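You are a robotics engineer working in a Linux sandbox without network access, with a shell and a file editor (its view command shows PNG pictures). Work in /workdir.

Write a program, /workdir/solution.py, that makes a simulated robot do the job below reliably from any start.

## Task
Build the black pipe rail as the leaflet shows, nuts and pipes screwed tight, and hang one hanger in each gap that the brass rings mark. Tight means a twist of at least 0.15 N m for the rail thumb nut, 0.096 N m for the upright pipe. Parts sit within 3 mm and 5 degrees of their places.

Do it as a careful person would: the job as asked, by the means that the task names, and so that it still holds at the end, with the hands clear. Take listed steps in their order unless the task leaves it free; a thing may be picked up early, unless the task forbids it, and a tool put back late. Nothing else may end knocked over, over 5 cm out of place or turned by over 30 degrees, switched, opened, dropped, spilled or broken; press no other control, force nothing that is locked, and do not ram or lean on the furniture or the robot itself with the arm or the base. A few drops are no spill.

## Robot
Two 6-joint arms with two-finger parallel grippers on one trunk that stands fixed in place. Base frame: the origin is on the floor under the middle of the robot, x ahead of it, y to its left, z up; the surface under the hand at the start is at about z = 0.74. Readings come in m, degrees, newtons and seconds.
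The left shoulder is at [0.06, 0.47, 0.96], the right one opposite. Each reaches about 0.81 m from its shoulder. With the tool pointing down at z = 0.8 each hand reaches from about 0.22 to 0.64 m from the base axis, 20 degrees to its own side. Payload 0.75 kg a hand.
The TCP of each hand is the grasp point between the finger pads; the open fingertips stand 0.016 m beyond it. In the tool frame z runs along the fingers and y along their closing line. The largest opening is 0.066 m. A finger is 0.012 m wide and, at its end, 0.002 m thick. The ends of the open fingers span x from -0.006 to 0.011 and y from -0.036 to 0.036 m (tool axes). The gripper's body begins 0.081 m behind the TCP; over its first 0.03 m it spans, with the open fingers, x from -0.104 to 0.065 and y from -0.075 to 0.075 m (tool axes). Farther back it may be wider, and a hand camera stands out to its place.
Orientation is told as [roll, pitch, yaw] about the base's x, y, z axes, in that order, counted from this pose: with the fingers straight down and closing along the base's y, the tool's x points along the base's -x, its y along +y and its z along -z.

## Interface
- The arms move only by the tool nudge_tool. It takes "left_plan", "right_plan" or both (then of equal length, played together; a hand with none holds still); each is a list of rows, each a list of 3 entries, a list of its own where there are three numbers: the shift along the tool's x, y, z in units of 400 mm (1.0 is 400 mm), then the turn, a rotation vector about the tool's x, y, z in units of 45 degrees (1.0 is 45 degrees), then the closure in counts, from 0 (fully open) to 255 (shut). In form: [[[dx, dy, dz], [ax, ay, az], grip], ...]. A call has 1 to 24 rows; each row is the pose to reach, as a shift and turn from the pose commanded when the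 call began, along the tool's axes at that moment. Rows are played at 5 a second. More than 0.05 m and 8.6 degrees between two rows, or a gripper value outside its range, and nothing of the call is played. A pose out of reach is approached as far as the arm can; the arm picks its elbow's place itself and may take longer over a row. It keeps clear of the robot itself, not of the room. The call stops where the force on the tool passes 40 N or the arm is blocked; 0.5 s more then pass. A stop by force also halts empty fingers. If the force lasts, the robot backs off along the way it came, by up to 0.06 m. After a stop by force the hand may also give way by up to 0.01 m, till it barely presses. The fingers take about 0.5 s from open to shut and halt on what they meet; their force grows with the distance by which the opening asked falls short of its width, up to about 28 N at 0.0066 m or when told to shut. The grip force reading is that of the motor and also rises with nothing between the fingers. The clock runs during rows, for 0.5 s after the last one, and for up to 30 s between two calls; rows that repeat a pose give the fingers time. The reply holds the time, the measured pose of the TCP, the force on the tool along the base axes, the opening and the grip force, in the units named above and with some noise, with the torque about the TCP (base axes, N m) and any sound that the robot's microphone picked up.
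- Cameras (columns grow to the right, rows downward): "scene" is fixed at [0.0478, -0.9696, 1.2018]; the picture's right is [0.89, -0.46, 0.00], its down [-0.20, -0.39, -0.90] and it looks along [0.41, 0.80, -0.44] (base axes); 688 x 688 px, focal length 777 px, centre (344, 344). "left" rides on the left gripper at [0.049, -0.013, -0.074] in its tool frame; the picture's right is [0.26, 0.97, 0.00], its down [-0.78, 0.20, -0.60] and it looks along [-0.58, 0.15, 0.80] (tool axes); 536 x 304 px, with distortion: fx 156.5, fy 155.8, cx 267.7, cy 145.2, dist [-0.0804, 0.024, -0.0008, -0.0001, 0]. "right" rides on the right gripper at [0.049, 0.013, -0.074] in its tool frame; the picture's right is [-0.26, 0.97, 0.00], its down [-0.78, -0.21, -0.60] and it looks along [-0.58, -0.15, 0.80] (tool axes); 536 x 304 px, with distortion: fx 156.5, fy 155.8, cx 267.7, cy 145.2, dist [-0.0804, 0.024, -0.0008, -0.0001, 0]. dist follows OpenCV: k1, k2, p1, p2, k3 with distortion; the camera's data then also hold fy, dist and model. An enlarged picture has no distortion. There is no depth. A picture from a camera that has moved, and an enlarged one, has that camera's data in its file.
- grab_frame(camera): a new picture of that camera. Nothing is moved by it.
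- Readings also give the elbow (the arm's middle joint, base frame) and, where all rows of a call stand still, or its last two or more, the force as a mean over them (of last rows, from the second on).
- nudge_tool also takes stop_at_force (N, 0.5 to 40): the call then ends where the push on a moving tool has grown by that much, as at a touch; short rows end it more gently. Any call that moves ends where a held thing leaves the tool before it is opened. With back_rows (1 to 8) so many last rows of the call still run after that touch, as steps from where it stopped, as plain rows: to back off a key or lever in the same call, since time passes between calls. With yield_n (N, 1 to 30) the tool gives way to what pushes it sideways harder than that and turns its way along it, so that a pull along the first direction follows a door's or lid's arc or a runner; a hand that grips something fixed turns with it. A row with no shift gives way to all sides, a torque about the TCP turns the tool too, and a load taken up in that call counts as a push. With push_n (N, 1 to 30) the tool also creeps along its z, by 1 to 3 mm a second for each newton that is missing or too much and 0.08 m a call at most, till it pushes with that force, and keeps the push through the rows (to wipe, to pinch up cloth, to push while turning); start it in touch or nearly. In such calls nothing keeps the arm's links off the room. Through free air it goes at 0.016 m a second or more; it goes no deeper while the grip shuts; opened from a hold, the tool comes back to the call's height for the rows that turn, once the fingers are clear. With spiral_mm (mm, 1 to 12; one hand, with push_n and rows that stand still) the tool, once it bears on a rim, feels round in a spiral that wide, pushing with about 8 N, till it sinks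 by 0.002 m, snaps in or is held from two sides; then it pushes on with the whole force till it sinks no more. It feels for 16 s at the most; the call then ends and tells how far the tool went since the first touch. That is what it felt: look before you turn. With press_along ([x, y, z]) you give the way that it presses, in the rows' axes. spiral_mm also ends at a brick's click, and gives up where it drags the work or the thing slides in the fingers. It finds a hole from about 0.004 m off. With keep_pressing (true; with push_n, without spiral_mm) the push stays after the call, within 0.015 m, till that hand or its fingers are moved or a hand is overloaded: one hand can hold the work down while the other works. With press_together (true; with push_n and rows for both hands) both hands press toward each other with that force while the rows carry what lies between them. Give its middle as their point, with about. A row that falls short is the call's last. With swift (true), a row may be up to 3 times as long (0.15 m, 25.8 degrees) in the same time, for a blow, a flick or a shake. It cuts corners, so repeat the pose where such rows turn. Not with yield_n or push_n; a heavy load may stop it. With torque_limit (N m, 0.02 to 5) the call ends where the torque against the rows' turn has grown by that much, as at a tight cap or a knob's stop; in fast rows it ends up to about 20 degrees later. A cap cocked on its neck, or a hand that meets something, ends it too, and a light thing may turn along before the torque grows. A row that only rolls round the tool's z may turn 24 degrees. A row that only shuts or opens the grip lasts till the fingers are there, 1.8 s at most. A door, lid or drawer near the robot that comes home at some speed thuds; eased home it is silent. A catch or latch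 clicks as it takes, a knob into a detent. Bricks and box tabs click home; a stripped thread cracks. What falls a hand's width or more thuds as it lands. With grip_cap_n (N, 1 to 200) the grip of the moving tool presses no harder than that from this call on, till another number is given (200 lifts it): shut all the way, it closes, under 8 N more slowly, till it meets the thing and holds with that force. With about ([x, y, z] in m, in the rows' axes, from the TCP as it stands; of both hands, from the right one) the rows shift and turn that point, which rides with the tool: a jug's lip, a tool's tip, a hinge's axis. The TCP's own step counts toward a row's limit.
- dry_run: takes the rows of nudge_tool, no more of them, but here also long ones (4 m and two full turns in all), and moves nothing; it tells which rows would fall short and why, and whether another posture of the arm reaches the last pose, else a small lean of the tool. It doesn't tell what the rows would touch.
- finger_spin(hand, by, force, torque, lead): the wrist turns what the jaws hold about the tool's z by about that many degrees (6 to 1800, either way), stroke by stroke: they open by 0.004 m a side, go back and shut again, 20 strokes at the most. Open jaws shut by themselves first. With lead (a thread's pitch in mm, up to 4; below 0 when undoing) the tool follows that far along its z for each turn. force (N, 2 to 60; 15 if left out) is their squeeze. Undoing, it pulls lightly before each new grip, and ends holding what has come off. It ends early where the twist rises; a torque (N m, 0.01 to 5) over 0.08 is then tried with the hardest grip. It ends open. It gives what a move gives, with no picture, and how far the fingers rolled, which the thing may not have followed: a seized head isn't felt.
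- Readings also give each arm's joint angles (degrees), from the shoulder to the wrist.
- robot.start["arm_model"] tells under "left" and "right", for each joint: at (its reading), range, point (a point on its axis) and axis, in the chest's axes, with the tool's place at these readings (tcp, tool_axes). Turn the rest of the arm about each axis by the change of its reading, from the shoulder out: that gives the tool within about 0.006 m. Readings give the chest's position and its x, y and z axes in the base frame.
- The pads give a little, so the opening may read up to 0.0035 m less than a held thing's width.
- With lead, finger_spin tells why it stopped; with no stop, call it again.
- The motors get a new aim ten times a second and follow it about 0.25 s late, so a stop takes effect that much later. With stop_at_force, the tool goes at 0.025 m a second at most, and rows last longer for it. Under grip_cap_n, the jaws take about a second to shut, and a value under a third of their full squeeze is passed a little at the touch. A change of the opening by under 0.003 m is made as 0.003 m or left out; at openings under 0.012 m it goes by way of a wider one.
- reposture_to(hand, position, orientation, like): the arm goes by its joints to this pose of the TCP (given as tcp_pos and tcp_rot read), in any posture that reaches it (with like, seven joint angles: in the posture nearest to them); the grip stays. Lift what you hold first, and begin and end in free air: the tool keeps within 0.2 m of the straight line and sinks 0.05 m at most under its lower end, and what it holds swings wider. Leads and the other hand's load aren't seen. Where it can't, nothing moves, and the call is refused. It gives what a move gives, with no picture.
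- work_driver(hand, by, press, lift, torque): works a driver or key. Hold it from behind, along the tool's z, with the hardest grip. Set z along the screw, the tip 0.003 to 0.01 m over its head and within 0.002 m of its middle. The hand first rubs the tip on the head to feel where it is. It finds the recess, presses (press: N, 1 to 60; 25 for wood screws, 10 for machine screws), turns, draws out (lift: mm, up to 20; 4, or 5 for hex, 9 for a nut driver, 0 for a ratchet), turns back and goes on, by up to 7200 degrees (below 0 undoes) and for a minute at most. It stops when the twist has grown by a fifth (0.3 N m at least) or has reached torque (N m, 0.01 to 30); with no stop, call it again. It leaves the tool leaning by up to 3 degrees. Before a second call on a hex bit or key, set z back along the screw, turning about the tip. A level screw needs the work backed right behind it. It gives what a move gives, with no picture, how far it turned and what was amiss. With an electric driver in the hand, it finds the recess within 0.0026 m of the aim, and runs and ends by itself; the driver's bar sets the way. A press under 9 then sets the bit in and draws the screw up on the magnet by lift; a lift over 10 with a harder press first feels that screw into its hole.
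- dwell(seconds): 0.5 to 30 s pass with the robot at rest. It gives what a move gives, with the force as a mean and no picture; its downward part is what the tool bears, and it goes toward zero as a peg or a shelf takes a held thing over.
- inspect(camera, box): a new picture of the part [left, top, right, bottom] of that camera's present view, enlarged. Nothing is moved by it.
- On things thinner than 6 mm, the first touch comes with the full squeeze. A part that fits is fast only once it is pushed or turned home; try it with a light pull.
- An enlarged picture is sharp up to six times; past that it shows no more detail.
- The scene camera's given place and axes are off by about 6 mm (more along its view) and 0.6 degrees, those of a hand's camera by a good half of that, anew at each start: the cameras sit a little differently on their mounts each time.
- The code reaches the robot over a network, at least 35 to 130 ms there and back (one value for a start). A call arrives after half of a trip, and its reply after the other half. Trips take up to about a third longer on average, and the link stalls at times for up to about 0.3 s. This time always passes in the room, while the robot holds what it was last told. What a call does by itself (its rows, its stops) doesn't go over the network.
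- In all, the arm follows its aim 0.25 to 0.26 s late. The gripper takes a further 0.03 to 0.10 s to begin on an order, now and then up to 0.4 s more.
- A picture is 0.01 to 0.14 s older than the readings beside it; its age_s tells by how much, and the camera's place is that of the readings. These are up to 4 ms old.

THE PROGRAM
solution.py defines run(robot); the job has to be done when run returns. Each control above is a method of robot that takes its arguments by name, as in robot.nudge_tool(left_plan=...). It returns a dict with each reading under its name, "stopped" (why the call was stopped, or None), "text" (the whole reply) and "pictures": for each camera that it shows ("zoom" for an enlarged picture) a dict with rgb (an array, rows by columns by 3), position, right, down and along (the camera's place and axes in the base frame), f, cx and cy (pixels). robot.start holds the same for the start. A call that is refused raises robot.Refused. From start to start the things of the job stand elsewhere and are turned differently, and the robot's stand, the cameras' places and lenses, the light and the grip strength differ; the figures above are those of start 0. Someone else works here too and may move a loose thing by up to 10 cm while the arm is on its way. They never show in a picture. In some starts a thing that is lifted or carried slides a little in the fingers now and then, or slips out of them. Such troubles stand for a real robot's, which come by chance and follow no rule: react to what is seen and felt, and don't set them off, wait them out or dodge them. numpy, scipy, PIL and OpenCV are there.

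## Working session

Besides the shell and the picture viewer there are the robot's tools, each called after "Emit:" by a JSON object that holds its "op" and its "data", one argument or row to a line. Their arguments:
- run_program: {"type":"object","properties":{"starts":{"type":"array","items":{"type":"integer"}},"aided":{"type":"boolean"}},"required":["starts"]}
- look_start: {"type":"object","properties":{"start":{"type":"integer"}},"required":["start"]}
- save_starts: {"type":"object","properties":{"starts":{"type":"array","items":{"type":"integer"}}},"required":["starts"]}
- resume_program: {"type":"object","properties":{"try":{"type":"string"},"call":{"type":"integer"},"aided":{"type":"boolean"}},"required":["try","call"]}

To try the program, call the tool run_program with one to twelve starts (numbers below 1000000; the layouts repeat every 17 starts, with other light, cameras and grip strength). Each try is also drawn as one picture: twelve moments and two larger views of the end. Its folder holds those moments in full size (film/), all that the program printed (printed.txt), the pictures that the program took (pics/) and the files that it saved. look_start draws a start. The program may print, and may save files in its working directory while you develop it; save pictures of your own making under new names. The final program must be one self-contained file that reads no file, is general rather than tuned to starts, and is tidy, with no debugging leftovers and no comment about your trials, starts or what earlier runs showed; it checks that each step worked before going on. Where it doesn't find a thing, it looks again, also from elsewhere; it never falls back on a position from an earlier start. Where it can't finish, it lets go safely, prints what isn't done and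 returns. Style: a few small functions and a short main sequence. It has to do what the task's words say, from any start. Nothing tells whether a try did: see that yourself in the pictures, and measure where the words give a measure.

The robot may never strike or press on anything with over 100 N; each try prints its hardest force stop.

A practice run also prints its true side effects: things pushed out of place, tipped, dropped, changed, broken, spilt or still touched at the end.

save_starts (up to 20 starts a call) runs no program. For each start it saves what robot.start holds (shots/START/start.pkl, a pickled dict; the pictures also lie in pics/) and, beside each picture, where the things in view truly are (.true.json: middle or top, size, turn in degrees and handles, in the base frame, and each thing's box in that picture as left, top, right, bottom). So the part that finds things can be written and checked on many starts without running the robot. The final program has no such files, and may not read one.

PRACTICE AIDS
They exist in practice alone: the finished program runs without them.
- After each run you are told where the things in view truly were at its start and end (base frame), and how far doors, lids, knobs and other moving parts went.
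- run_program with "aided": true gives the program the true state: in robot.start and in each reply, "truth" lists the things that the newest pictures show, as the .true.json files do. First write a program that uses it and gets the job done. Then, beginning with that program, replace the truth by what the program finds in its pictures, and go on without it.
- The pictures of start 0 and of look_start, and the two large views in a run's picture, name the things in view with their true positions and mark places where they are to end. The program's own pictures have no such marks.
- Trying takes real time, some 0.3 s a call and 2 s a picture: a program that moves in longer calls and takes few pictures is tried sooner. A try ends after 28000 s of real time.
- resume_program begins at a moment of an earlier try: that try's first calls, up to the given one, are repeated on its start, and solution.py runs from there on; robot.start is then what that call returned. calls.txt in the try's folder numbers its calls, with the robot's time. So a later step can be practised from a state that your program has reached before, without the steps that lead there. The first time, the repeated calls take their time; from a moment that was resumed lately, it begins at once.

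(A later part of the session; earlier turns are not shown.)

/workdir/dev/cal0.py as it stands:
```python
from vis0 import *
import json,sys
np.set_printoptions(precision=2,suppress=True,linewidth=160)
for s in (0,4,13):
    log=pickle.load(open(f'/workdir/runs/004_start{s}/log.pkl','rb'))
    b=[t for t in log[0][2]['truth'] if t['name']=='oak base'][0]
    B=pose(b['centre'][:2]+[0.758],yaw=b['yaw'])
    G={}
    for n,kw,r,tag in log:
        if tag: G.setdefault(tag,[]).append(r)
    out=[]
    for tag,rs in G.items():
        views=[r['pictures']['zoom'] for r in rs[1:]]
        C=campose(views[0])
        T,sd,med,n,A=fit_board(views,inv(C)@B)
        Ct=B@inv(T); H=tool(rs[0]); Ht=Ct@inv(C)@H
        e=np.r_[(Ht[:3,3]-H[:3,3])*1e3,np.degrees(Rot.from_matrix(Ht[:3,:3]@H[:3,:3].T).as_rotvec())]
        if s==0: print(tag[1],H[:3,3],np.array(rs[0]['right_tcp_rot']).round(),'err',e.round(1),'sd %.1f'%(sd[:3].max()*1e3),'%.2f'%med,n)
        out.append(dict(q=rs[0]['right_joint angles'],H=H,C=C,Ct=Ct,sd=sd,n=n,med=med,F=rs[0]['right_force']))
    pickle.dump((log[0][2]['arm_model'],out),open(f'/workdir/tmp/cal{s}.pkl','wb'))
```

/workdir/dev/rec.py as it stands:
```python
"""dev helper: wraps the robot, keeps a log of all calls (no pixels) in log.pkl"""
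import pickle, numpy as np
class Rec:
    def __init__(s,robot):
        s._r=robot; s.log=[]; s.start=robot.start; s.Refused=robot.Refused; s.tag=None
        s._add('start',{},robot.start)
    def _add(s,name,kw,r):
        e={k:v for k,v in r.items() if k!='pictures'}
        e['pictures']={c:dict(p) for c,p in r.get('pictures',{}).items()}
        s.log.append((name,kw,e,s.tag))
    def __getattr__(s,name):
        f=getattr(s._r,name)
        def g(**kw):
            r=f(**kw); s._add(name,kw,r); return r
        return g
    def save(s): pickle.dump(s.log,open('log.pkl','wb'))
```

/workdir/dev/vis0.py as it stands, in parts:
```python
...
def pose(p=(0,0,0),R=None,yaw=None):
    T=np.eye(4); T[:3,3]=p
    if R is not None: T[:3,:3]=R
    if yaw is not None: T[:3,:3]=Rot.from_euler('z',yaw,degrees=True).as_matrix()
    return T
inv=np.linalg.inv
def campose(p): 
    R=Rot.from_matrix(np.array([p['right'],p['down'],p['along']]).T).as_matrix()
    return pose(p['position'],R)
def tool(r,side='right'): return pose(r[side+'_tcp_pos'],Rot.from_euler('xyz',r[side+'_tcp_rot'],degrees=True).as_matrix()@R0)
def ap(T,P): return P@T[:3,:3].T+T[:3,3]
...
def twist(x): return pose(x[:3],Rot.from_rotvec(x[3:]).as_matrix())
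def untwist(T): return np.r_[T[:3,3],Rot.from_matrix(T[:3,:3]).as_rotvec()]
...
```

```bash
cd /workdir/dev; sed -i 's/        T,sd,med,n,A=fit_board(views,inv(C)@B)/        try: T,sd,med,n,A=fit_board(views,inv(C)@pose([0,0,0.006])@B)\n        except ValueError: continue/; s/if s==0: print/if 0: print/' cal0.py; python3 cal0.py; cat > cal1.py <<'EOF'
from vis0 import *
from scipy.optimize import least_squares
np.set_printoptions(precision=2,suppress=True,linewidth=160)
J=[0,1,3,4,5,6]
def fk(m,q,full=False):
    T=pose([0,0,0.96]); ax=[]
    for j,a in zip(J,q):
        w,p=np.array(m['axis'][j]),np.array(m['point'][j]); w=w/np.linalg.norm(w)
        ax.append((T[:3,:3]@w,ap(T,p)))
        R=Rot.from_rotvec(w*np.radians(a-m['at'][j])).as_matrix(); T=T@pose(p-R@p,R)
    T=T@pose(m['tcp'],Rot.from_matrix(np.array(m['tool_axes']).T).as_matrix())
    return (T,ax) if full else T
for s in (0,4,13):
    m,D=pickle.load(open(f'/workdir/tmp/cal{s}.pkl','rb')); m=m['right']
    e=np.array([untwist(inv(fk(m,np.array(d['q'])[J]))@d['H']) for d in D]); print('fk vs read',e.std(0)*[1e3,1e3,1e3,57,57,57],e.mean(0)*[1e3,1e3,1e3,57,57,57])
    e=np.array([untwist(inv(d['H'])@d['C']) for d in D]); print('cam in tool',e.mean(0)*[1e3,1e3,1e3,57.3,57.3,57.3],e.std(0)*[1e3,1e3,1e3,57,57,57])
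    D=[d for d in D if d['sd'][:3].max()<0.0006 and np.linalg.norm(untwist(inv(d['C'])@d['Ct'])[3:])<0.13]
    for d in D:
        T,ax=fk(m,np.array(d['q'])[J],True); d['ax']=ax
        com=[(ax[2][1]+ax[1][1])/2,(ax[4][1]+ax[2][1])/2,ap(T,np.array([-0.01,0,-0.12]))]; mass=[0.8,0.9,0.8]
        tau=[]
        for j in range(6):
            ks=[0,1,2] if j<2 else [1,2] if j==2 else [2]
            tau.append(sum(np.cross(com[k]-ax[j][1],[0,0,-9.8*mass[k]])@ax[j][0] for k in ks))
        d['tau']=np.array(tau)
    def res(x,mode):
        out=[]
        for d in D:
            dq=x[:6]+(x[15:21]*d['tau'] if mode>0 else 0)+(x[21:27]*np.tanh(d['tau']/0.02) if mode>1 else 0)
            T=np.eye(4)
            for (w,p),a in zip(d['ax'],dq):
                R=Rot.from_rotvec(w*np.radians(a)).as_matrix(); T=T@pose(p-R@p,R)
            C=T@d['H']@twist(x[6:12]*[1e-3,1e-3,1e-3,.01745,.01745,.01745])@inv(d['H'])@d['C']
            W=pose([0.42,-0.12,0])@pose([x[12]*1e-3,x[13]*1e-3,0],yaw=x[14])@pose([-0.42,0.12,0])
            Ct=W@d['Ct']
            k=inv(d['C'])@d['H']; a,b=C@k,Ct@k
            out.append(np.r_[(a[:3,3]-b[:3,3])*1e3,np.degrees(Rot.from_matrix(a[:3,:3]@b[:3,:3].T).as_rotvec())*3])
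        return np.r_[np.ravel(out),x[:6]/5,x[6:9]/8,x[9:12]/0.8,x[12:14]/0.7,x[14]/0.6,x[15:]/5]
    for mode in (0,1,2):
        f=least_squares(res,np.zeros(27),args=(mode,),loss='soft_l1',f_scale=0.5)
        r=f.fun[:6*len(D)].reshape(-1,6)
        print(s,len(D),mode,'med',np.median(abs(r),0)/[1,1,1,3,3,3],'off',f.x[:6],'cam',f.x[6:12],'\n      comp',f.x[15:21],'back',f.x[21:])
print(np.array([d['tau'] for d in D])[:5])
EOF
python3 cal1.py
```

```text
fk vs read [0.24 0.21 0.32 0.06 0.05 0.05] [ 0.01  0.06 -0.04 -0.01  0.    0.  ]
cam in tool [ 49.19  12.41 -74.54 -25.69 -33.37 100.85] [0.61 0.86 0.25 0.04 0.05 0.03]
0 22 0 med [0.53 0.77 0.43 0.16 0.14 0.05] off [-0.12  0.72 -0.33  0.04  0.29 -0.91] cam [ 1.28  2.43  4.02  0.07  0.49 -0.01] 
      comp [0. 0. 0. 0. 0. 0.] back [0. 0. 0. 0. 0. 0.]
0 22 1 med [0.48 0.85 0.41 0.13 0.19 0.06] off [-0.15  1.37 -0.84  0.04  0.21 -0.9 ] cam [ 1.31  2.39  3.04  0.08  0.46 -0.01] 
      comp [-0.   -0.07  0.12  0.42 -0.03 -0.71] back [0. 0. 0. 0. 0. 0.]
0 22 2 med [0.45 0.81 0.43 0.13 0.18 0.07] off [-0.15  0.71 -0.43  0.04  0.17 -0.93] cam [ 1.34  2.41  2.77  0.08  0.47 -0.01] 
      comp [ 0.   -0.07  0.13 -0.32 -0.26 -0.13] back [ 0.    0.71 -0.43  0.04  0.   -0.29]
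fk vs read [0.26 0.26 0.32 0.05 0.06 0.05] [ 0.1   0.01 -0.05  0.    0.   -0.02]
cam in tool [ 48.39  12.   -74.73 -25.65 -33.37 100.78] [1.15 0.66 0.22 0.05 0.07 0.04]
4 20 0 med [1.96 1.47 1.26 0.19 0.45 0.06] off [ 0.14  0.7  -0.47 -0.47  0.89 -0.12] cam [-0.33  2.3  -0.15  0.51 -0.1   0.  ] 
      comp [0. 0. 0. 0. 0. 0.] back [0. 0. 0. 0. 0. 0.]
4 20 1 med [1.9  1.2  1.24 0.2  0.47 0.06] off [ 0.14  1.08  0.63 -0.49  0.96 -0.17] cam [-0.1   2.38  0.26  0.44 -0.09  0.  ] 
      comp [ 0.   -0.04 -0.38 -1.81  1.78 -0.82] back [0. 0. 0. 0. 0. 0.]
4 20 2 med [1.95 1.16 1.23 0.19 0.45 0.07] off [ 0.13  0.55  0.31 -0.48  0.91 -0.19] cam [-0.09  2.4   0.06  0.46 -0.1   0.  ] 
      comp [-0.   -0.04 -0.36 -2.22  1.96 -0.01] back [-0.    0.55  0.31  0.03 -0.03 -0.12]
fk vs read [0.2  0.25 0.31 0.05 0.05 0.05] [-0.03 -0.01  0.05 -0.01  0.    0.  ]
cam in tool [ 48.55  13.89 -75.04 -25.71 -33.36 100.85] [1.37 0.76 0.28 0.06 0.06 0.03]
13 24 0 med [1.31 0.82 0.8  0.21 0.3  0.06] off [ 1.93  0.6  -0.09 -4.59 -0.32  3.29] cam [-2.52 -1.67 -1.21  0.25  0.03  0.05] 
      comp [0. 0. 0. 0. 0. 0.] back [0. 0. 0. 0. 0. 0.]
13 24 1 med [1.3  0.84 0.87 0.19 0.29 0.06] off [ 1.93  0.49 -0.22 -4.6  -0.36  3.31] cam [-2.42 -1.65 -1.39  0.26  0.05  0.05] 
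      comp [ 0.    0.01  0.05 -0.31 -0.51  0.27] back [0. 0. 0. 0. 0. 0.]
13 24 2 med [1.27 0.83 0.86 0.21 0.3  0.06] off [ 1.93  0.25 -0.1  -4.6  -0.36  3.31] cam [-2.41 -1.64 -1.38  0.25  0.06  0.05] 
      comp [ 0.    0.01  0.05 -0.46 -0.14  0.06] back [ 0.    0.25 -0.1   0.01 -0.03  0.04]
[[ 0.    8.28  3.65  0.04  0.23  0.02]
 [ 0.    5.66  3.04  0.05  0.02 -0.  ]
 [ 0.    5.    3.63 -0.09  0.04  0.  ]
 [ 0.    6.63  3.18 -0.    0.07  0.  ]
 [ 0.    6.48  3.57  0.07 -0.06 -0.  ]]
```

```bash
cd /workdir/dev; cat > cal2.py <<'EOF'
from vis0 import *
np.set_printoptions(precision=2,suppress=True,linewidth=160)
for s in (0,4,13):
    m,D=pickle.load(open(f'/workdir/tmp/cal{s}.pkl','rb'))
    A=np.vstack([np.c_[d['H'][:3,:3],np.eye(3)] for d in D]); b=np.concatenate([d['C'][:3,3]-d['H'][:3,3] for d in D])
    x=np.linalg.lstsq(A,b,rcond=None)[0]; print(x*1e3,((A@x-b)*1e3).reshape(-1,3).std(0))
    if s==4:
      for d in D[:44]:
        Ht=d['Ct']@inv(d['C'])@d['H'];H=d['H']
        e=np.r_[(d['Ct'][:3,3]-d['C'][:3,3])*1e3,np.degrees(Rot.from_matrix(Ht[:3,:3]@H[:3,:3].T).as_rotvec())]
        if d['sd'][:3].max()<0.001: print(np.array(d['q'])[[0,1,3,4,5,6]].round(),(inv(H)@d['C'])[:3,3]*1e3,e.round(1),'%.1f %.2f'%(d['sd'][:3].max()*1e3,d['med']),d['n'])
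EOF
python3 cal2.py
```

```text
[ 48.6   12.88 -73.9   -1.21  -0.36   0.71] [0.15 0.13 0.17]
[ 48.57  12.9  -74.03  -0.19  -1.56   0.76] [0.15 0.18 0.14]
[50. 36. 76.  4. 51. 57.] [ 48.23  11.41 -75.34] [-0.   0.7 -4.5 -1.6 -0.1  0.2] 0.1 0.19 503
[ 25.  29.  72.   0.  82. 128.] [ 47.25  13.14 -74.88] [ 8.  -0.4 -6.4 -0.7  2.4 -0.1] 0.5 0.26 257
[ 37.  13. 112.  -0.  57.  59.] [ 48.26  11.47 -74.76] [ 39.3  48.7  32.  -10.6  12.2  -2.6] 0.7 0.26 220
[ 43.   1. 102.  16.  72.  94.] [ 47.41  11.9  -75.01] [-0.5 -4.2 -7.1 -0.4  0.   0.6] 0.2 0.38 401
[ 32.  22. 100.   0.  59.   2.] [ 49.24  11.75 -74.68] [173.7  21.4  15.7  -6.6  47.2  -3.7] 0.4 0.30 294
[ 35.  17.  82.   0.  84. 112.] [ 46.98  12.03 -74.94] [ 8.   3.3 -2.4 -1.3  1.7  0. ] 0.5 0.28 264
[ 22.  13.  95.   3.  83. -19.] [ 49.9   11.81 -74.69] [-2.   3.5 -0.3 -0.9  0.5  0.1] 0.1 0.16 453
[ 22.  -6. 114.   0.  73. -45.] [ 50.35  12.58 -74.81] [-5.7  3.8  0.7 -1.2  0.2 -0. ] 0.1 0.20 722
[ 10.  28.  71.   0.  82. -76.] [ 49.89  12.96 -74.65] [ 78.1  21.  -90.3   2.6  23.    0.1] 0.7 0.41 345
[41. 26. 96.  0. 59.  2.] [ 49.64  11.8  -74.61] [-2.8  1.7 -4.1 -1.4 -0.6  0.2] 0.3 0.17 465
[ 45.  34.  57.   5. 104.  30.] [ 49.39  11.61 -74.37] [127.4 133.3 -20.8 -19.7  18.6  -9.6] 0.2 0.31 334
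[ 52.  22.  75.   0.  84. 133.] [ 47.08  12.3  -74.72] [ 8.1  8.4 -0.9 -2.1  1.3  0.1] 0.8 0.31 231
[35.  9. 96. -2. 80. -5.] [ 50.23  12.1  -74.6 ] [-10.7   5.5  -6.6  -1.6  -1.4   0. ] 0.5 0.15 465
[ 43.  10.  82.  -0.  90. -17.] [ 49.96  12.37 -74.72] [-5.1  4.5 -2.5 -1.6 -0.4  0. ] 0.1 0.22 731
[ 54.   9. 116. -15.  63.  28.] [ 49.54  11.64 -74.55] [-1.1  3.1 -4.8 -1.8 -0.5 -0. ] 0.2 0.18 557
[ 52.  24.  78.   0.  79. 128.] [ 47.07  12.27 -74.54] [ 0.4  3.4 -4.5 -1.7 -0.1  0.4] 0.7 0.29 245
[55. 22. 96.  0. 64. 79.] [ 48.03  11.25 -74.98] [ 1.2  3.4 -4.3 -1.7  0.   0.1] 0.2 0.33 409
[44. 28. 72. -7. 76. -8.] [ 49.89  11.84 -74.61] [ 0.5  2.3 -1.  -1.5  0.5 -0.1] 0.2 0.24 448
[ 60.  41.  40.  -0. 100.  91.] [ 47.7   11.29 -74.67] [-0.4  0.7 -4.3 -1.4 -0.3  0.2] 0.2 0.42 523
[26. 18. 87.  0. 77. 25.] [ 48.5   11.2  -74.88] [ 0.   4.9 -0.8 -1.2  0.8  0.1] 0.1 0.26 392
[ 14.  52.  16.   5. 123.   2.] [ 49.58  11.41 -74.9 ] [-7.4 -0.2 -5.9 -0.1  0.5 -0.3] 0.2 0.35 513
[49. 33. 84.  0. 64. 61.] [ 48.42  11.02 -75.05] [ 0.7  1.3 -3.6 -1.5  0.1  0.4] 0.2 0.25 363
[ 37.  17. 107.   0.  58.  98.] [ 47.75  12.24 -74.81] [27.7  7.3 17.9 -1.   8.2 -0.4] 0.8 0.34 163
[28. 13. 86.  0. 83.  5.] [ 49.32  11.46 -74.86] [35.2  7.5 13.2 -1.8  7.   0.2] 0.2 0.34 464
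[ 52.  47.  52.   1. 107.  44.] [ 49.18  11.22 -74.33] [ 7.1  5.5  7.  -1.2  2.   0.2] 0.6 0.26 396
[ 31.  31.  65.   0.  86. 133.] [ 46.88  13.01 -74.83] [ 6.3  0.2 -5.4 -1.   1.7 -0.1] 0.4 0.32 312
[ 32.  14.  78.  -0.  90. -68.] [ 50.16  13.45 -74.57] [-1.8  1.5 -1.8 -1.   0.4  0. ] 0.1 0.22 664
[ 48.58  12.85 -73.88   0.73   1.76   1.11] [0.15 0.14 0.19]
```

```bash
cd /workdir/dev; cat > v1.py <<'EOF'
from vis0 import *
ims=[]
for s,ks in ((4,(0,5,9,11)),(13,(5,9))):
    log=pickle.load(open(f'/workdir/runs/004_start{s}/log.pkl','rb'))
    G={}
    for n,kw,r,tag in log:
        if tag: G.setdefault(tag[1],[]).append(r)
    for k in ks:
        v=[r['pictures']['zoom']['rgb'] for r in G[k][1:]]
        v+=[v[0]*0]*3
        ims.append(np.hstack(v[:3]))
cv2.imwrite('/workdir/tmp/a.png',np.vstack(ims)[...,::-1])
EOF
python3 v1.py
```

```text
(no output)
```

View /workdir/tmp/a.png

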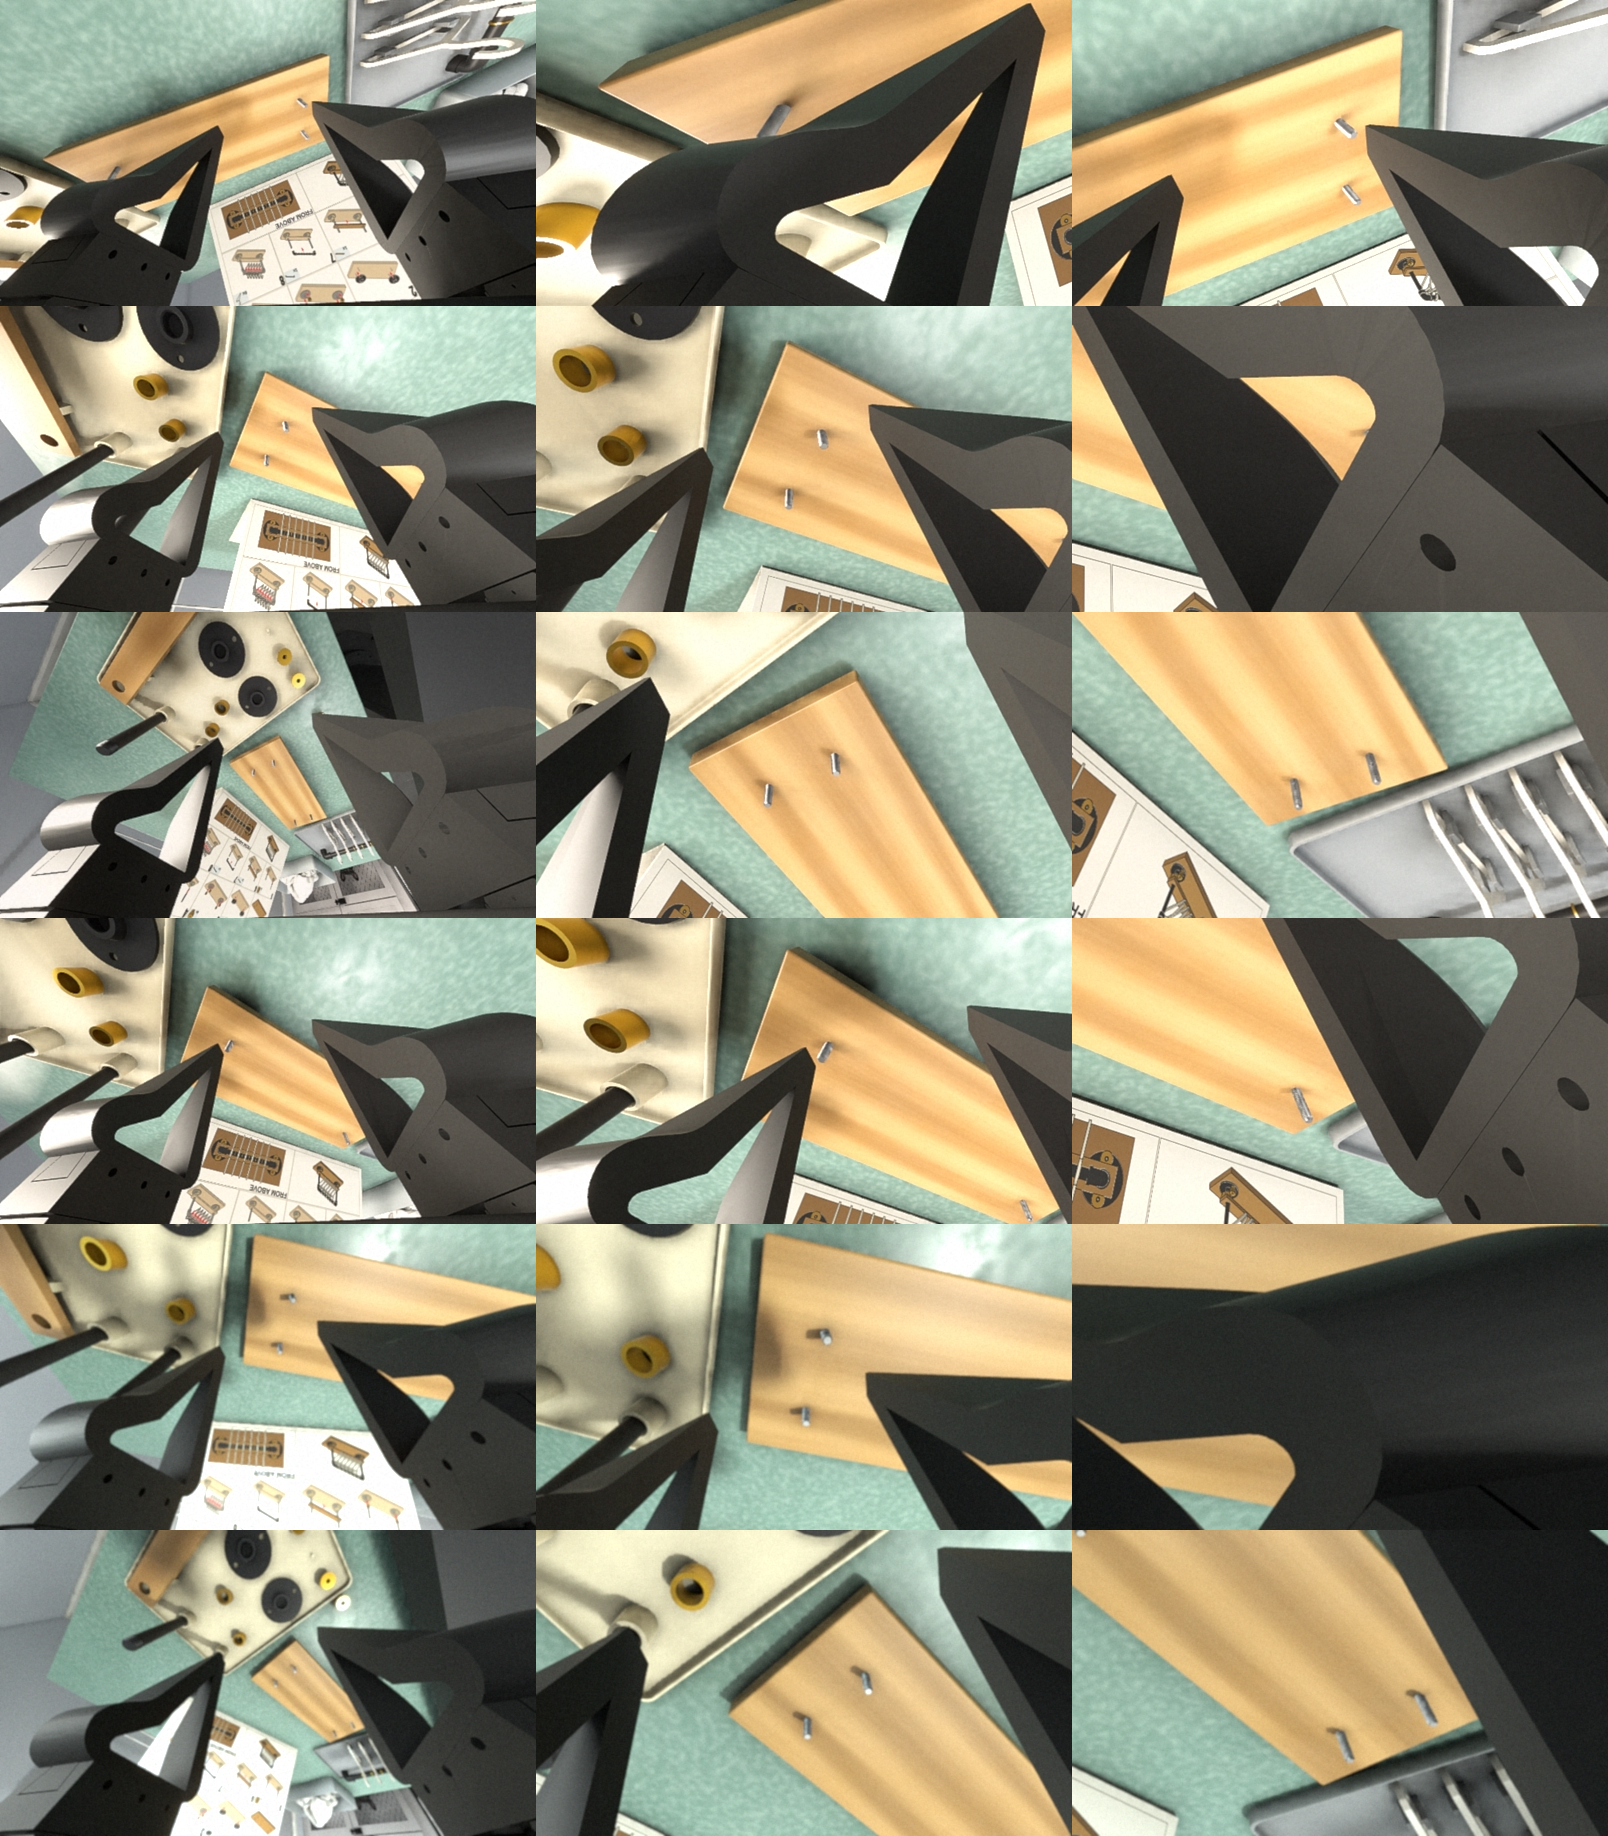

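```bash
cd /workdir; cat > solution.py <<'EOF'
import sys; sys.path.insert(0,'/workdir/dev')
import numpy as np, cv2
from rec import Rec
from vis0 import *
def run(robot):
    robot=Rec(robot)
    tr=robot.start['truth']
    def get(n): return [np.array(t['centre']) for t in tr if t['name']==n]
    def zoom(side,P,size,z=None):
        z=z or robot.inspect(camera=side,box=[0,0,536,304])['pictures']['zoom']
        d=P-z['position']; Z=d@z['along']
        x,y=267.7+156.5*(d@z['right'])/Z,145.2+156.5*(d@z['down'])/Z
        h=max(156.5*size/2/Z,20)
        robot.inspect(camera=side,box=[int(max(x-h,0)),int(max(y-h,0)),int(min(x+h,536)),int(min(y+h,304))])
    for side,p in (('left',[0.4,0.05,0.97]),('right',[0.4,-0.28,0.95])):
        robot.reposture_to(hand=side,position=p,orientation=[0,0,0])
        for g in (0,80,160,220,255,0):
            robot.tag=('finger',side,g)
            robot.nudge_tool(**{side+'_plan':[[[0,0,0],[0,0,0],g]]*3})
            robot.inspect(camera=side,box=[0,0,536,304])
            robot.inspect(camera=side,box=[190,90,345,170])
        robot.tag=None
        if side=='left': robot.reposture_to(hand='left',position=[0.35,0.25,1.0],orientation=[0,0,0])
    for name,size,h in (('pipe flange',0.11,0.07),('rail thumb nut',0.05,0.05),('brass collar',0.05,0.05),('upright pipe',0.05,0.11),('oak brace',0.08,0.07)):
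        P=get(name)[0].copy()
        if name=='oak brace': P[0]-=0.125
        for yaw,back in ((0,0),(40,0.04)):
            robot.tag=(name,yaw)
            robot.reposture_to(hand='right',position=list(P+[-back,-back,h+0.08]),orientation=[0,0,yaw])
            robot.reposture_to(hand='right',position=list(P+[-back,-back,h]),orientation=[0,0,yaw])
            zoom('right',P+[0,0,0.07*(name=='upright pipe')],size)
    b=[t for t in tr if t['name']=='oak base'][0]; B=pose(b['centre'],yaw=b['yaw'])
    P=min([ap(B,np.array([s*0.125,0,0.005])) for s in (1,-1)],key=lambda p:p[1])
    robot.reposture_to(hand='right',position=list(P+[0,0,0.16]),orientation=[0,0,0])
    for back in (0,0.04):
        robot.tag=('stud',back)
        robot.reposture_to(hand='right',position=list(P+[-back,0,0.06]),orientation=[0,0,0])
        zoom('right',P,0.1); zoom('right',P-[0.028,0,0],0.03)
    robot.reposture_to(hand='right',position=[0.35,-0.4,1.05],orientation=[0,0,0])
    r=get('top rail')[0]; H=get('small hanger')[0]
    for k,(p,o,P,size) in enumerate(((r+[0,0,0.13],[0,0,90],r,0.2),(r+[-0.125,0.03,0.08],[0,0,-90],r-[0.125,0,0],0.07),(H+[-0.05,0,0.13],[0,0,0],H,0.14),(H+[-0.09,0,0.10],[0,-30,0],H+[0,0,0.03],0.06))):
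        robot.tag=('left',k)
        try: robot.reposture_to(hand='left',position=list(p+[0,0,0.08]),orientation=o); robot.reposture_to(hand='left',position=list(p),orientation=o)
        except robot.Refused as e: print(e); continue
        zoom('left',P,size)
    robot.reposture_to(hand='left',position=[0.3,0.1,1.1],orientation=[0,0,0])
    robot.tag=('scene',)
    z=robot.start['pictures']['scene']
    for P in (H,H+[0,0,0.03],r+[0.125,0,0],r,r-[0.125,0,0]):
        d=P-z['position']; Z=d@z['along']; x,y=z['cx']+z['f']*(d@z['right'])/Z,z['cy']+z['f']*(d@z['down'])/Z
        robot.inspect(camera='scene',box=[int(max(x-70,0)),int(y-70),int(x+70),int(min(y+70,688))])
    robot.save()
EOF
```

```text
(no output)
```

Emit:
{"op": "run_program", "data": {
  "starts": [4],
  "aided": true
}}

```text
start 4: the program ran to its end; ended at 76 s after 113 calls; force stops 0; side effects: none; picture: runs/005_start4/film.png
truly, at the start (base frame, m): oak base middle [0.476, -0.099, 0.761], turned -98.0 degrees; pipe flange middle [0.372, -0.35, 0.752], turned -90.0 degrees; brass collar middle [0.489, -0.36, 0.754], turned 63.0 degrees; pipe flange middle [0.372, -0.442, 0.752], turned -90.0 degrees; brass collar middle [0.437, -0.38, 0.754], turned -10.0 degrees; oak brace middle [0.42, -0.514, 0.763], turned 0.0 degrees; top rail middle [0.43, 0.327, 0.765], turned -2.0 degrees; small hanger middle [0.301, 0.214, 0.796], turned -2.0 degrees; small hanger middle [0.335, 0.213, 0.796], turned -2.0 degrees; small hanger middle [0.369, 0.212, 0.796], turned -2.0 degrees; small hanger middle [0.403, 0.21, 0.796], turned -2.0 degrees; small hanger middle [0.437, 0.209, 0.796], turned -2.0 degrees; small hanger middle [0.471, 0.208, 0.796], turned -2.0 degrees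; rail thumb nut middle [0.295, -0.331, 0.754], turned -90.0 degrees; rail thumb nut middle [0.295, -0.374, 0.754], turned -90.0 degrees; upright pipe middle [0.535, -0.35, 0.819], turned -90.0 degrees
truly, at the end (base frame, m): oak base middle [0.476, -0.099, 0.761], turned -98.0 degrees; pipe flange middle [0.372, -0.35, 0.752], turned -90.0 degrees; brass collar middle [0.489, -0.36, 0.754], turned 63.0 degrees; pipe flange middle [0.372, -0.442, 0.752], turned -90.0 degrees; brass collar middle [0.437, -0.38, 0.754], turned -10.0 degrees; oak brace middle [0.42, -0.514, 0.763], turned 0.0 degrees; top rail middle [0.43, 0.327, 0.765], turned -2.0 degrees; small hanger middle [0.301, 0.214, 0.796], turned -2.0 degrees; small hanger middle [0.335, 0.213, 0.796], turned -2.0 degrees; small hanger middle [0.369, 0.212, 0.796], turned -2.0 degrees; small hanger middle [0.403, 0.21, 0.796], turned -2.0 degrees; small hanger middle [0.437, 0.209, 0.796], turned -2.0 degrees; small hanger middle [0.471, 0.208, 0.796], turned -2.0 degrees; rail thumb nut middle [0.295, -0.331, 0.754], turned -90.0 degrees; rail thumb nut middle [0.295, -0.374, 0.754], turned -90.0 degrees; upright pipe middle [0.534, -0.35, 0.819], turned -90.0 degrees
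```

```bash
cd /workdir/dev; cat ../runs/005*/printed.txt; cat > v2.py <<'EOF'
from vis0 import *
log=pickle.load(open('/workdir/runs/005_start4/log.pkl','rb'))
G={}
for i,(n,kw,r,tag) in enumerate(log):
    if tag and 'zoom' in r['pictures']: G.setdefault(tag,[]).append((i,r['pictures']['zoom']))
ims=[]
for t,v in G.items():
    if t[0] in('finger','scene'): continue
    i,z=v[-1]; im=z['rgb'].copy(); cv2.putText(im,f'{i} {t}',(3,15),0,0.5,(255,0,0),1); ims.append(im)
ims+=[ims[0]*0]*(-len(ims)%3)
cv2.imwrite('/workdir/tmp/a.png',np.vstack([np.hstack(ims[k:k+3]) for k in range(0,len(ims),3)])[...,::-1])
v=[z['rgb'] for i,z in G[('scene',)]]
cv2.imwrite('/workdir/tmp/b.png',np.hstack([v[0],v[4]])[...,::-1])
EOF
python3 v2.py
```

```text
(no output)
```

View /workdir/tmp/a.png

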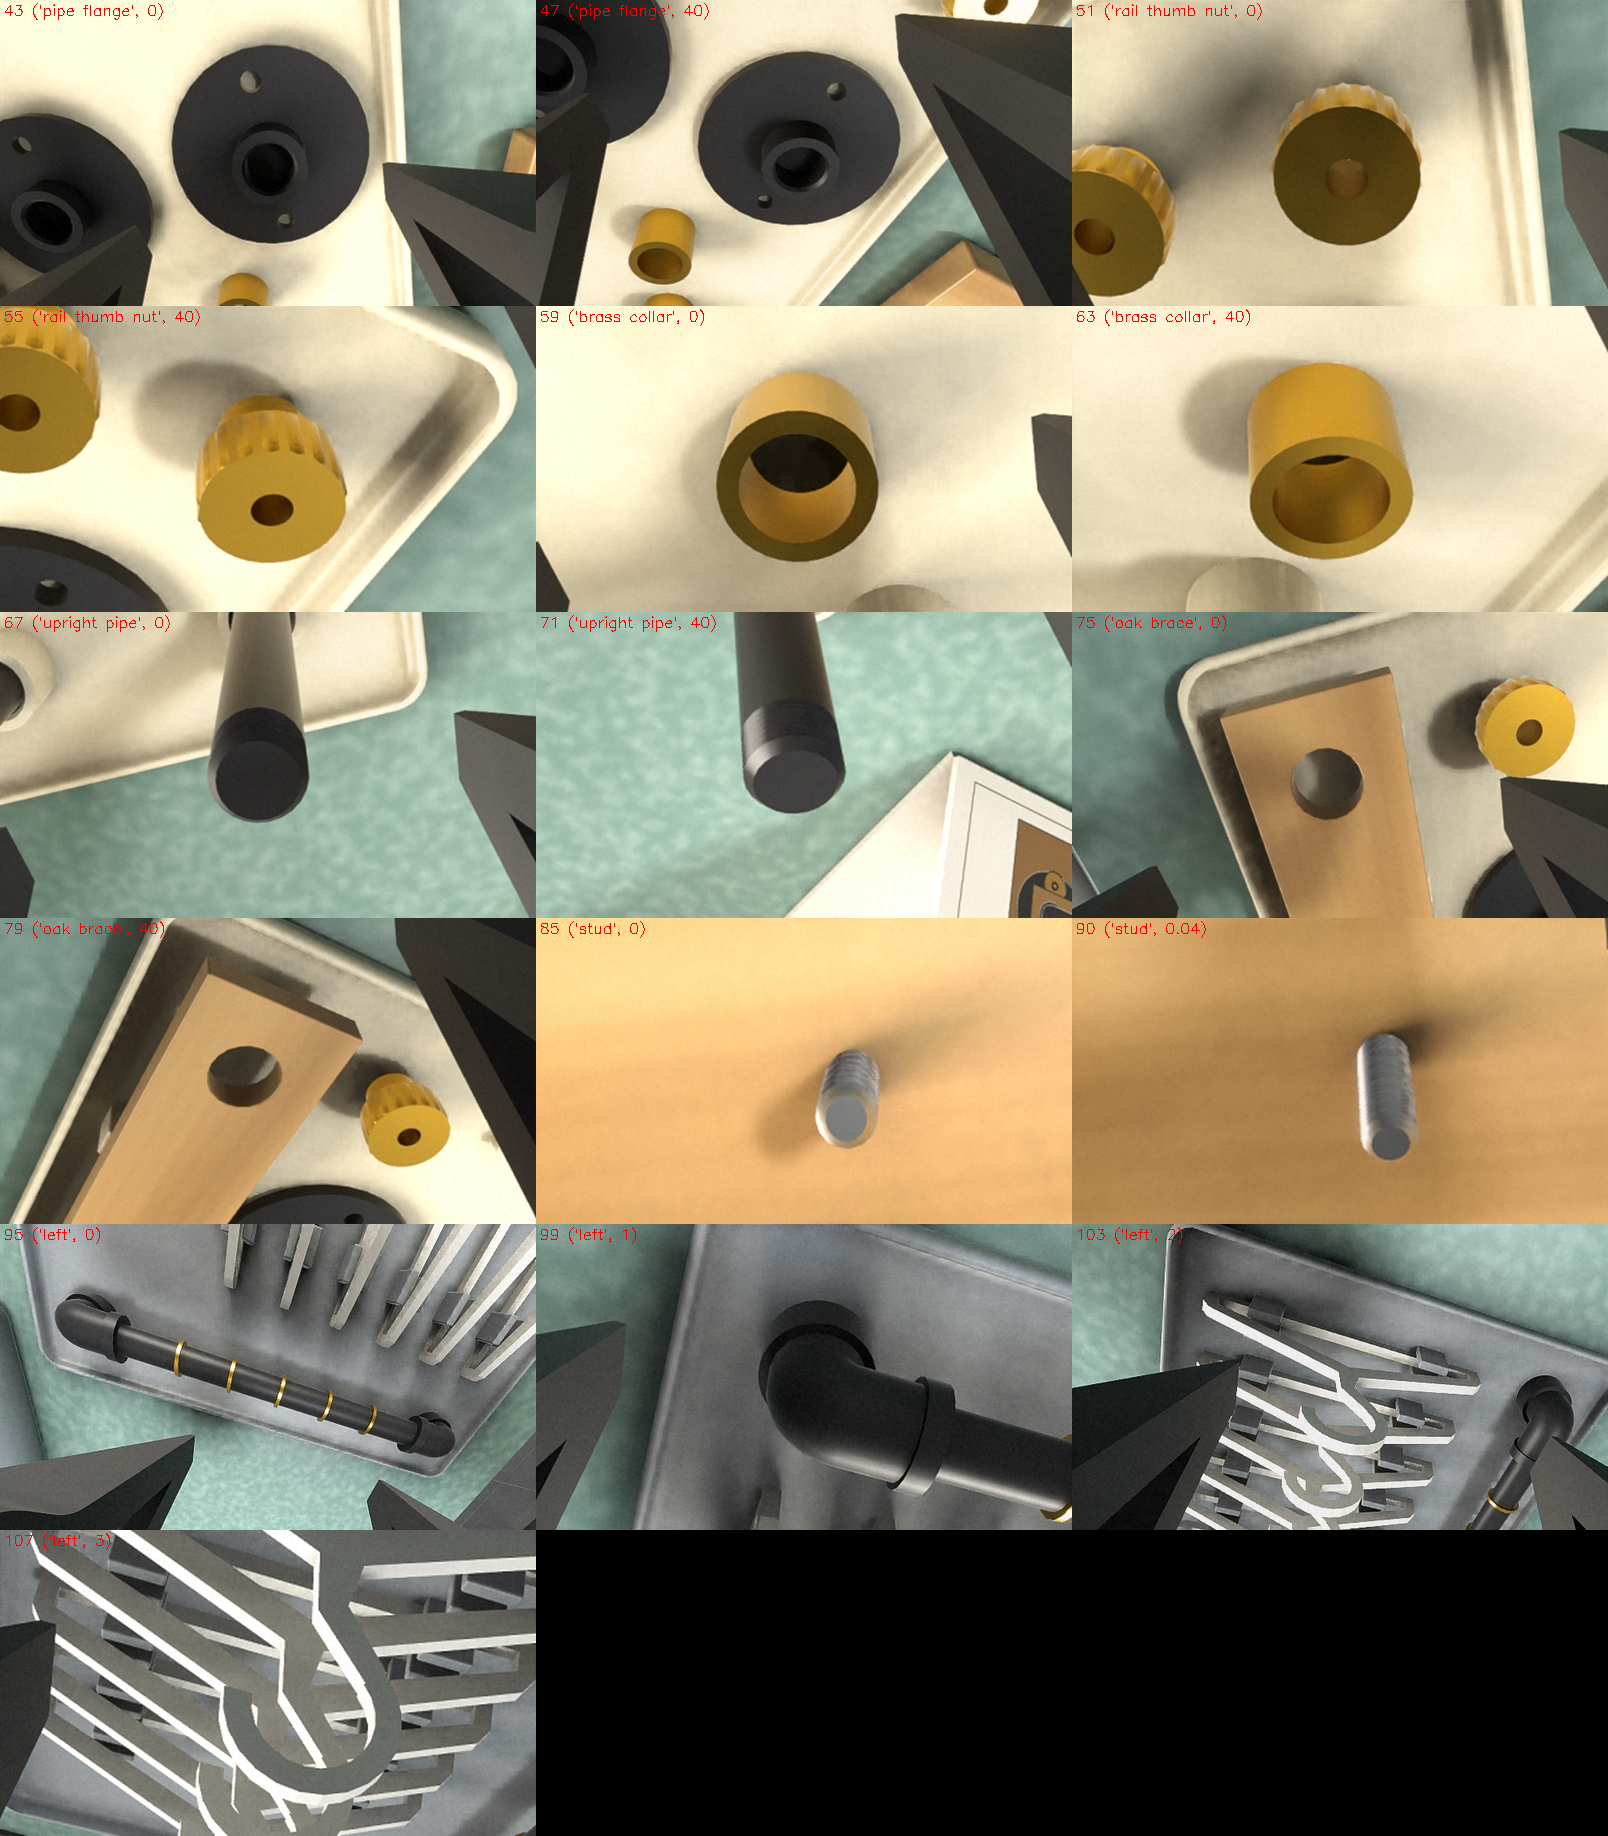

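View /workdir/tmp/b.png

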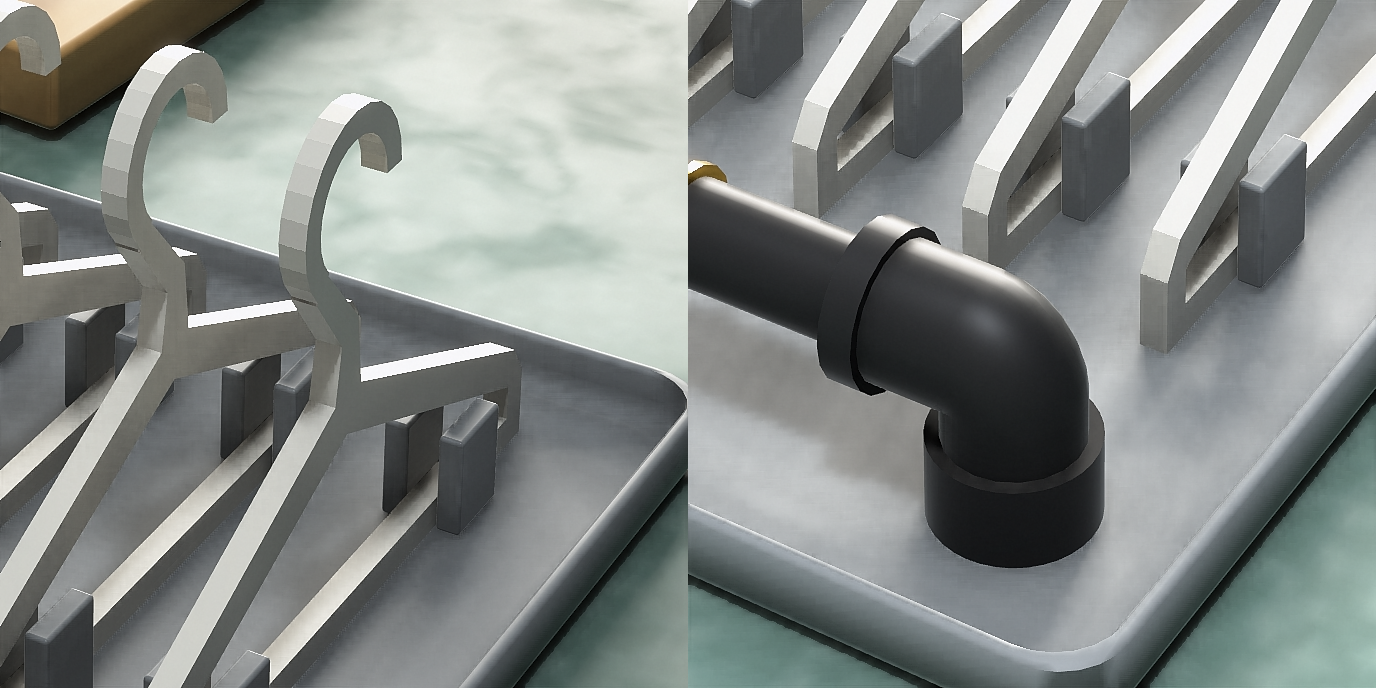

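```bash
cd /workdir/dev; cat > v3.py <<'EOF'
from vis0 import *
log=pickle.load(open('/workdir/runs/005_start4/log.pkl','rb'))
ims=[]
for i,(n,kw,r,tag) in enumerate(log):
    if tag and tag[0]=='finger':
        if n=='nudge_tool': print(i,tag,r[tag[1]+'_finger_gap'],r[tag[1]+'_finger_force'])
def g(i): return (255*(log[i][2]['pictures']['zoom']['rgb']/255.)**0.6).astype(np.uint8)
def grid(im):
    im=cv2.resize(im,None,fx=1.5,fy=1.5,interpolation=cv2.INTER_CUBIC)
    for x in range(0,536,50): cv2.line(im,(int(x*1.5),0),(int(x*1.5),6),(255,0,0)); cv2.putText(im,str(x),(int(x*1.5),16),0,0.35,(255,0,0))
    return im
cv2.imwrite('/workdir/tmp/a.png',np.vstack([np.hstack([grid(g(i)),grid(g(i+1))]) for i in (23,29)])[...,::-1])
EOF
python3 v3.py
```

```text
2 ('finger', 'left', 0) 0.066 0.0
5 ('finger', 'left', 80) 0.0449 0.0
8 ('finger', 'left', 160) 0.0251 0.0
11 ('finger', 'left', 220) 0.0099 0.1
14 ('finger', 'left', 255) 0.0 25.8
17 ('finger', 'left', 0) 0.066 0.1
22 ('finger', 'right', 0) 0.066 0.1
25 ('finger', 'right', 80) 0.0449 0.1
28 ('finger', 'right', 160) 0.0251 0.0
31 ('finger', 'right', 220) 0.0099 0.1
34 ('finger', 'right', 255) 0.0 26.3
37 ('finger', 'right', 0) 0.066 0.1
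```

View /workdir/tmp/a.png

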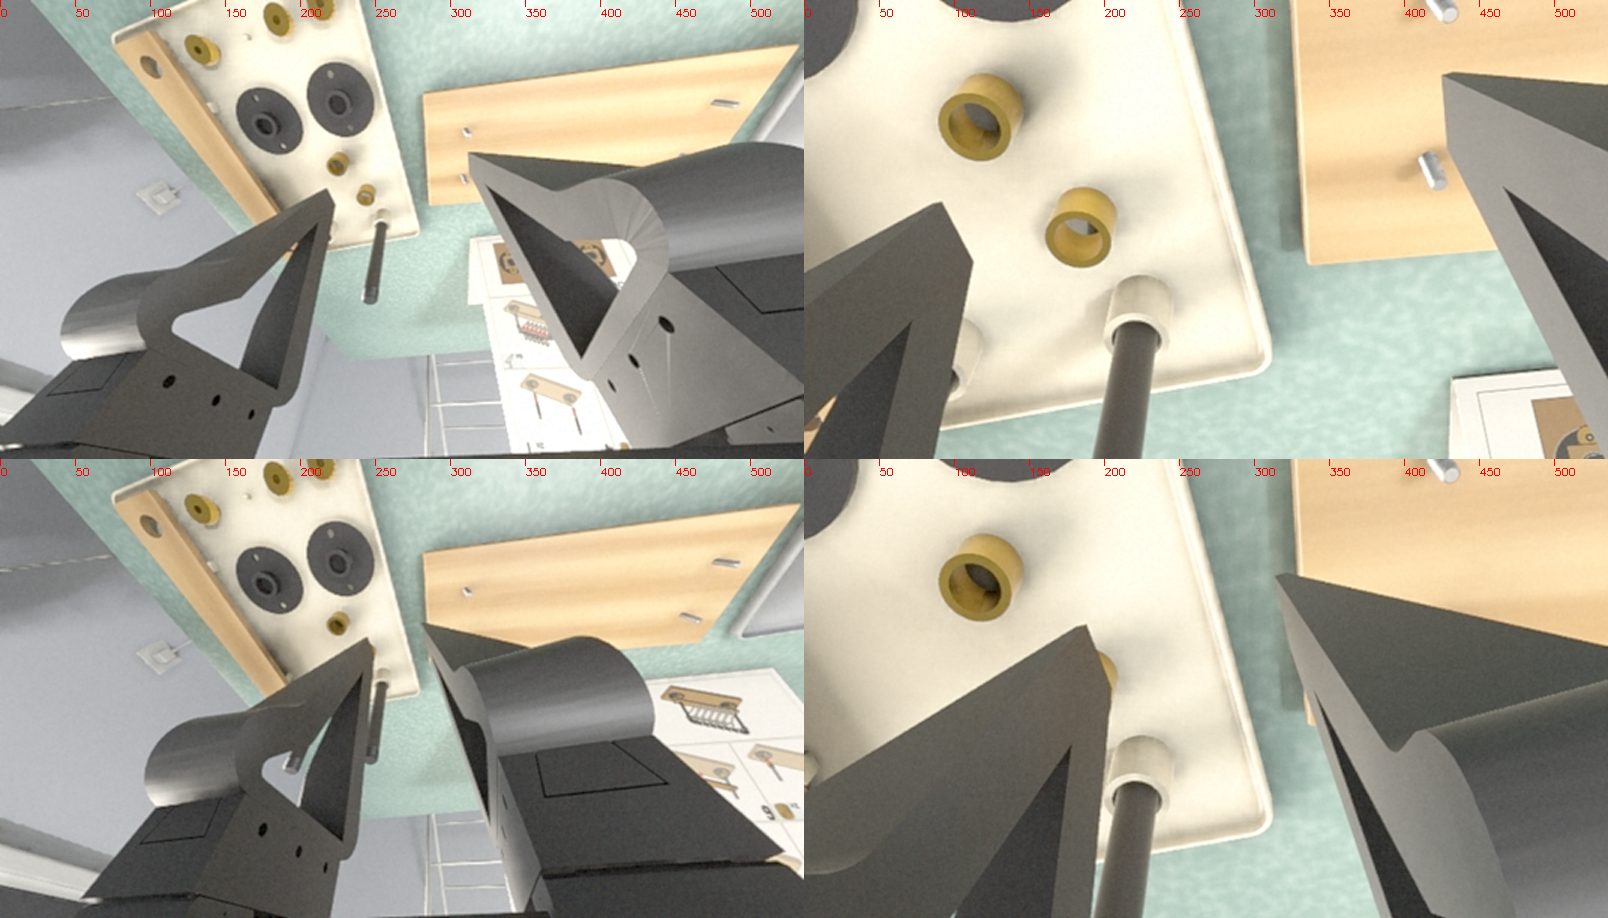

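```bash
cd /workdir/dev; cat > v4.py <<'EOF'
from vis0 import *
np.set_printoptions(precision=1,suppress=True,linewidth=160)
log=pickle.load(open('/workdir/runs/005_start4/log.pkl','rb'))
H=tool(log[22][2]); C=inv(H)@campose(log[23][2]['pictures']['zoom']); C[:3,3]=[0.0486,0.0129,-0.074]
print(C.round(4).tolist())
def ray(i,x,y):
    v=log[i][2]['pictures']['zoom']; return C[:3,:3]@[((x%804)/1.5-v['cx'])/v['f'],((y%459)/1.5-v['cy'])/v['f'],1]
def onp(i,x,y,Y):
    d=ray(i,x,y); return (C[:3,3]+d*(Y-C[1,3])/d[1])*1e3
def tri(obs):
    A=[];b=[]
    for i,x,y,Y in obs:
        d=ray(i,x,y); d/=np.linalg.norm(d); M=np.eye(3)-np.outer(d,d); A.append(M); b.append(M@(C[:3,3]-[0,Y,0]))
    A=np.vstack(A); b=np.concatenate(b); p=np.linalg.lstsq(A,b,rcond=None)[0]; return p*1e3,abs(A@p-b).max()*1e3
a,b=0.033,0.01255
print('near tip',tri([(24,1443,73,a),(30,1276,574,b)]),tri([(24,941,202,-a),(30,1086,625,-b)]))
print('far tip',tri([(24,1447,140,a),(24,972,262,-a),(30,1109,680,-b)]))
print('far base',tri([(23,585,380,a),(23,293,398,-a),(29,352,853,-b)]))
print('knuckle',tri([(23,556,191,a),(29,456,672,b)]), 'outer',tri([(23,62,330,-a),(29,146,775,-b)]))
for x,y in ((556,191),(610,180),(645,200),(668,240),(668,272),(585,380),(530,290),(470,153),(471,172)): print(onp(23,x,y,a))
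for x,y in ((293,398),(140,320),(148,350),(333,205),(328,189)): print(onp(23,x,y,-a))
EOF
python3 v4.py
```

```text
[[-0.256, -0.776, -0.5765, 0.0486], [0.9667, -0.2052, -0.153, 0.0129], [0.0004, -0.5965, 0.8026, -0.074], [0.0, 0.0, 0.0, 1.0]]
near tip (array([ 8.7, -1.4, 18.9]), np.float64(0.03281038116703487)) (array([ 8.1, -1.4, 18.8]), np.float64(0.011301875602356265))
far tip (array([-0.9, -1.5, 19.2]), np.float64(0.7578012306024414))
far base (array([ -9.7,   0.8, -57.4]), np.float64(2.1659907205345252))
knuckle (array([ 18.5,   4.7, -34.3]), np.float64(0.09767589264380716)) outer (array([ 24. , -28.1, -52.7]), np.float64(0.04341917678610946))
[ 24.3  33.  -41.8]
[ 31.2  33.  -51. ]
[ 31.4  33.  -55.5]
[ 29.1  33.  -58.9]
[ 26.1  33.  -60.2]
[ -6.1  33.  -59.2]
[ -8.9  33.  -38.2]
[ 6.9 33.  21.1]
[-3.  33.  22.3]
[-14.  -33.  -55.6]
[ 27.7 -33.  -56.6]
[ 23.8 -33.  -59.2]
[  1.4 -33.   13.5]
[  8.5 -33.   16.5]
```

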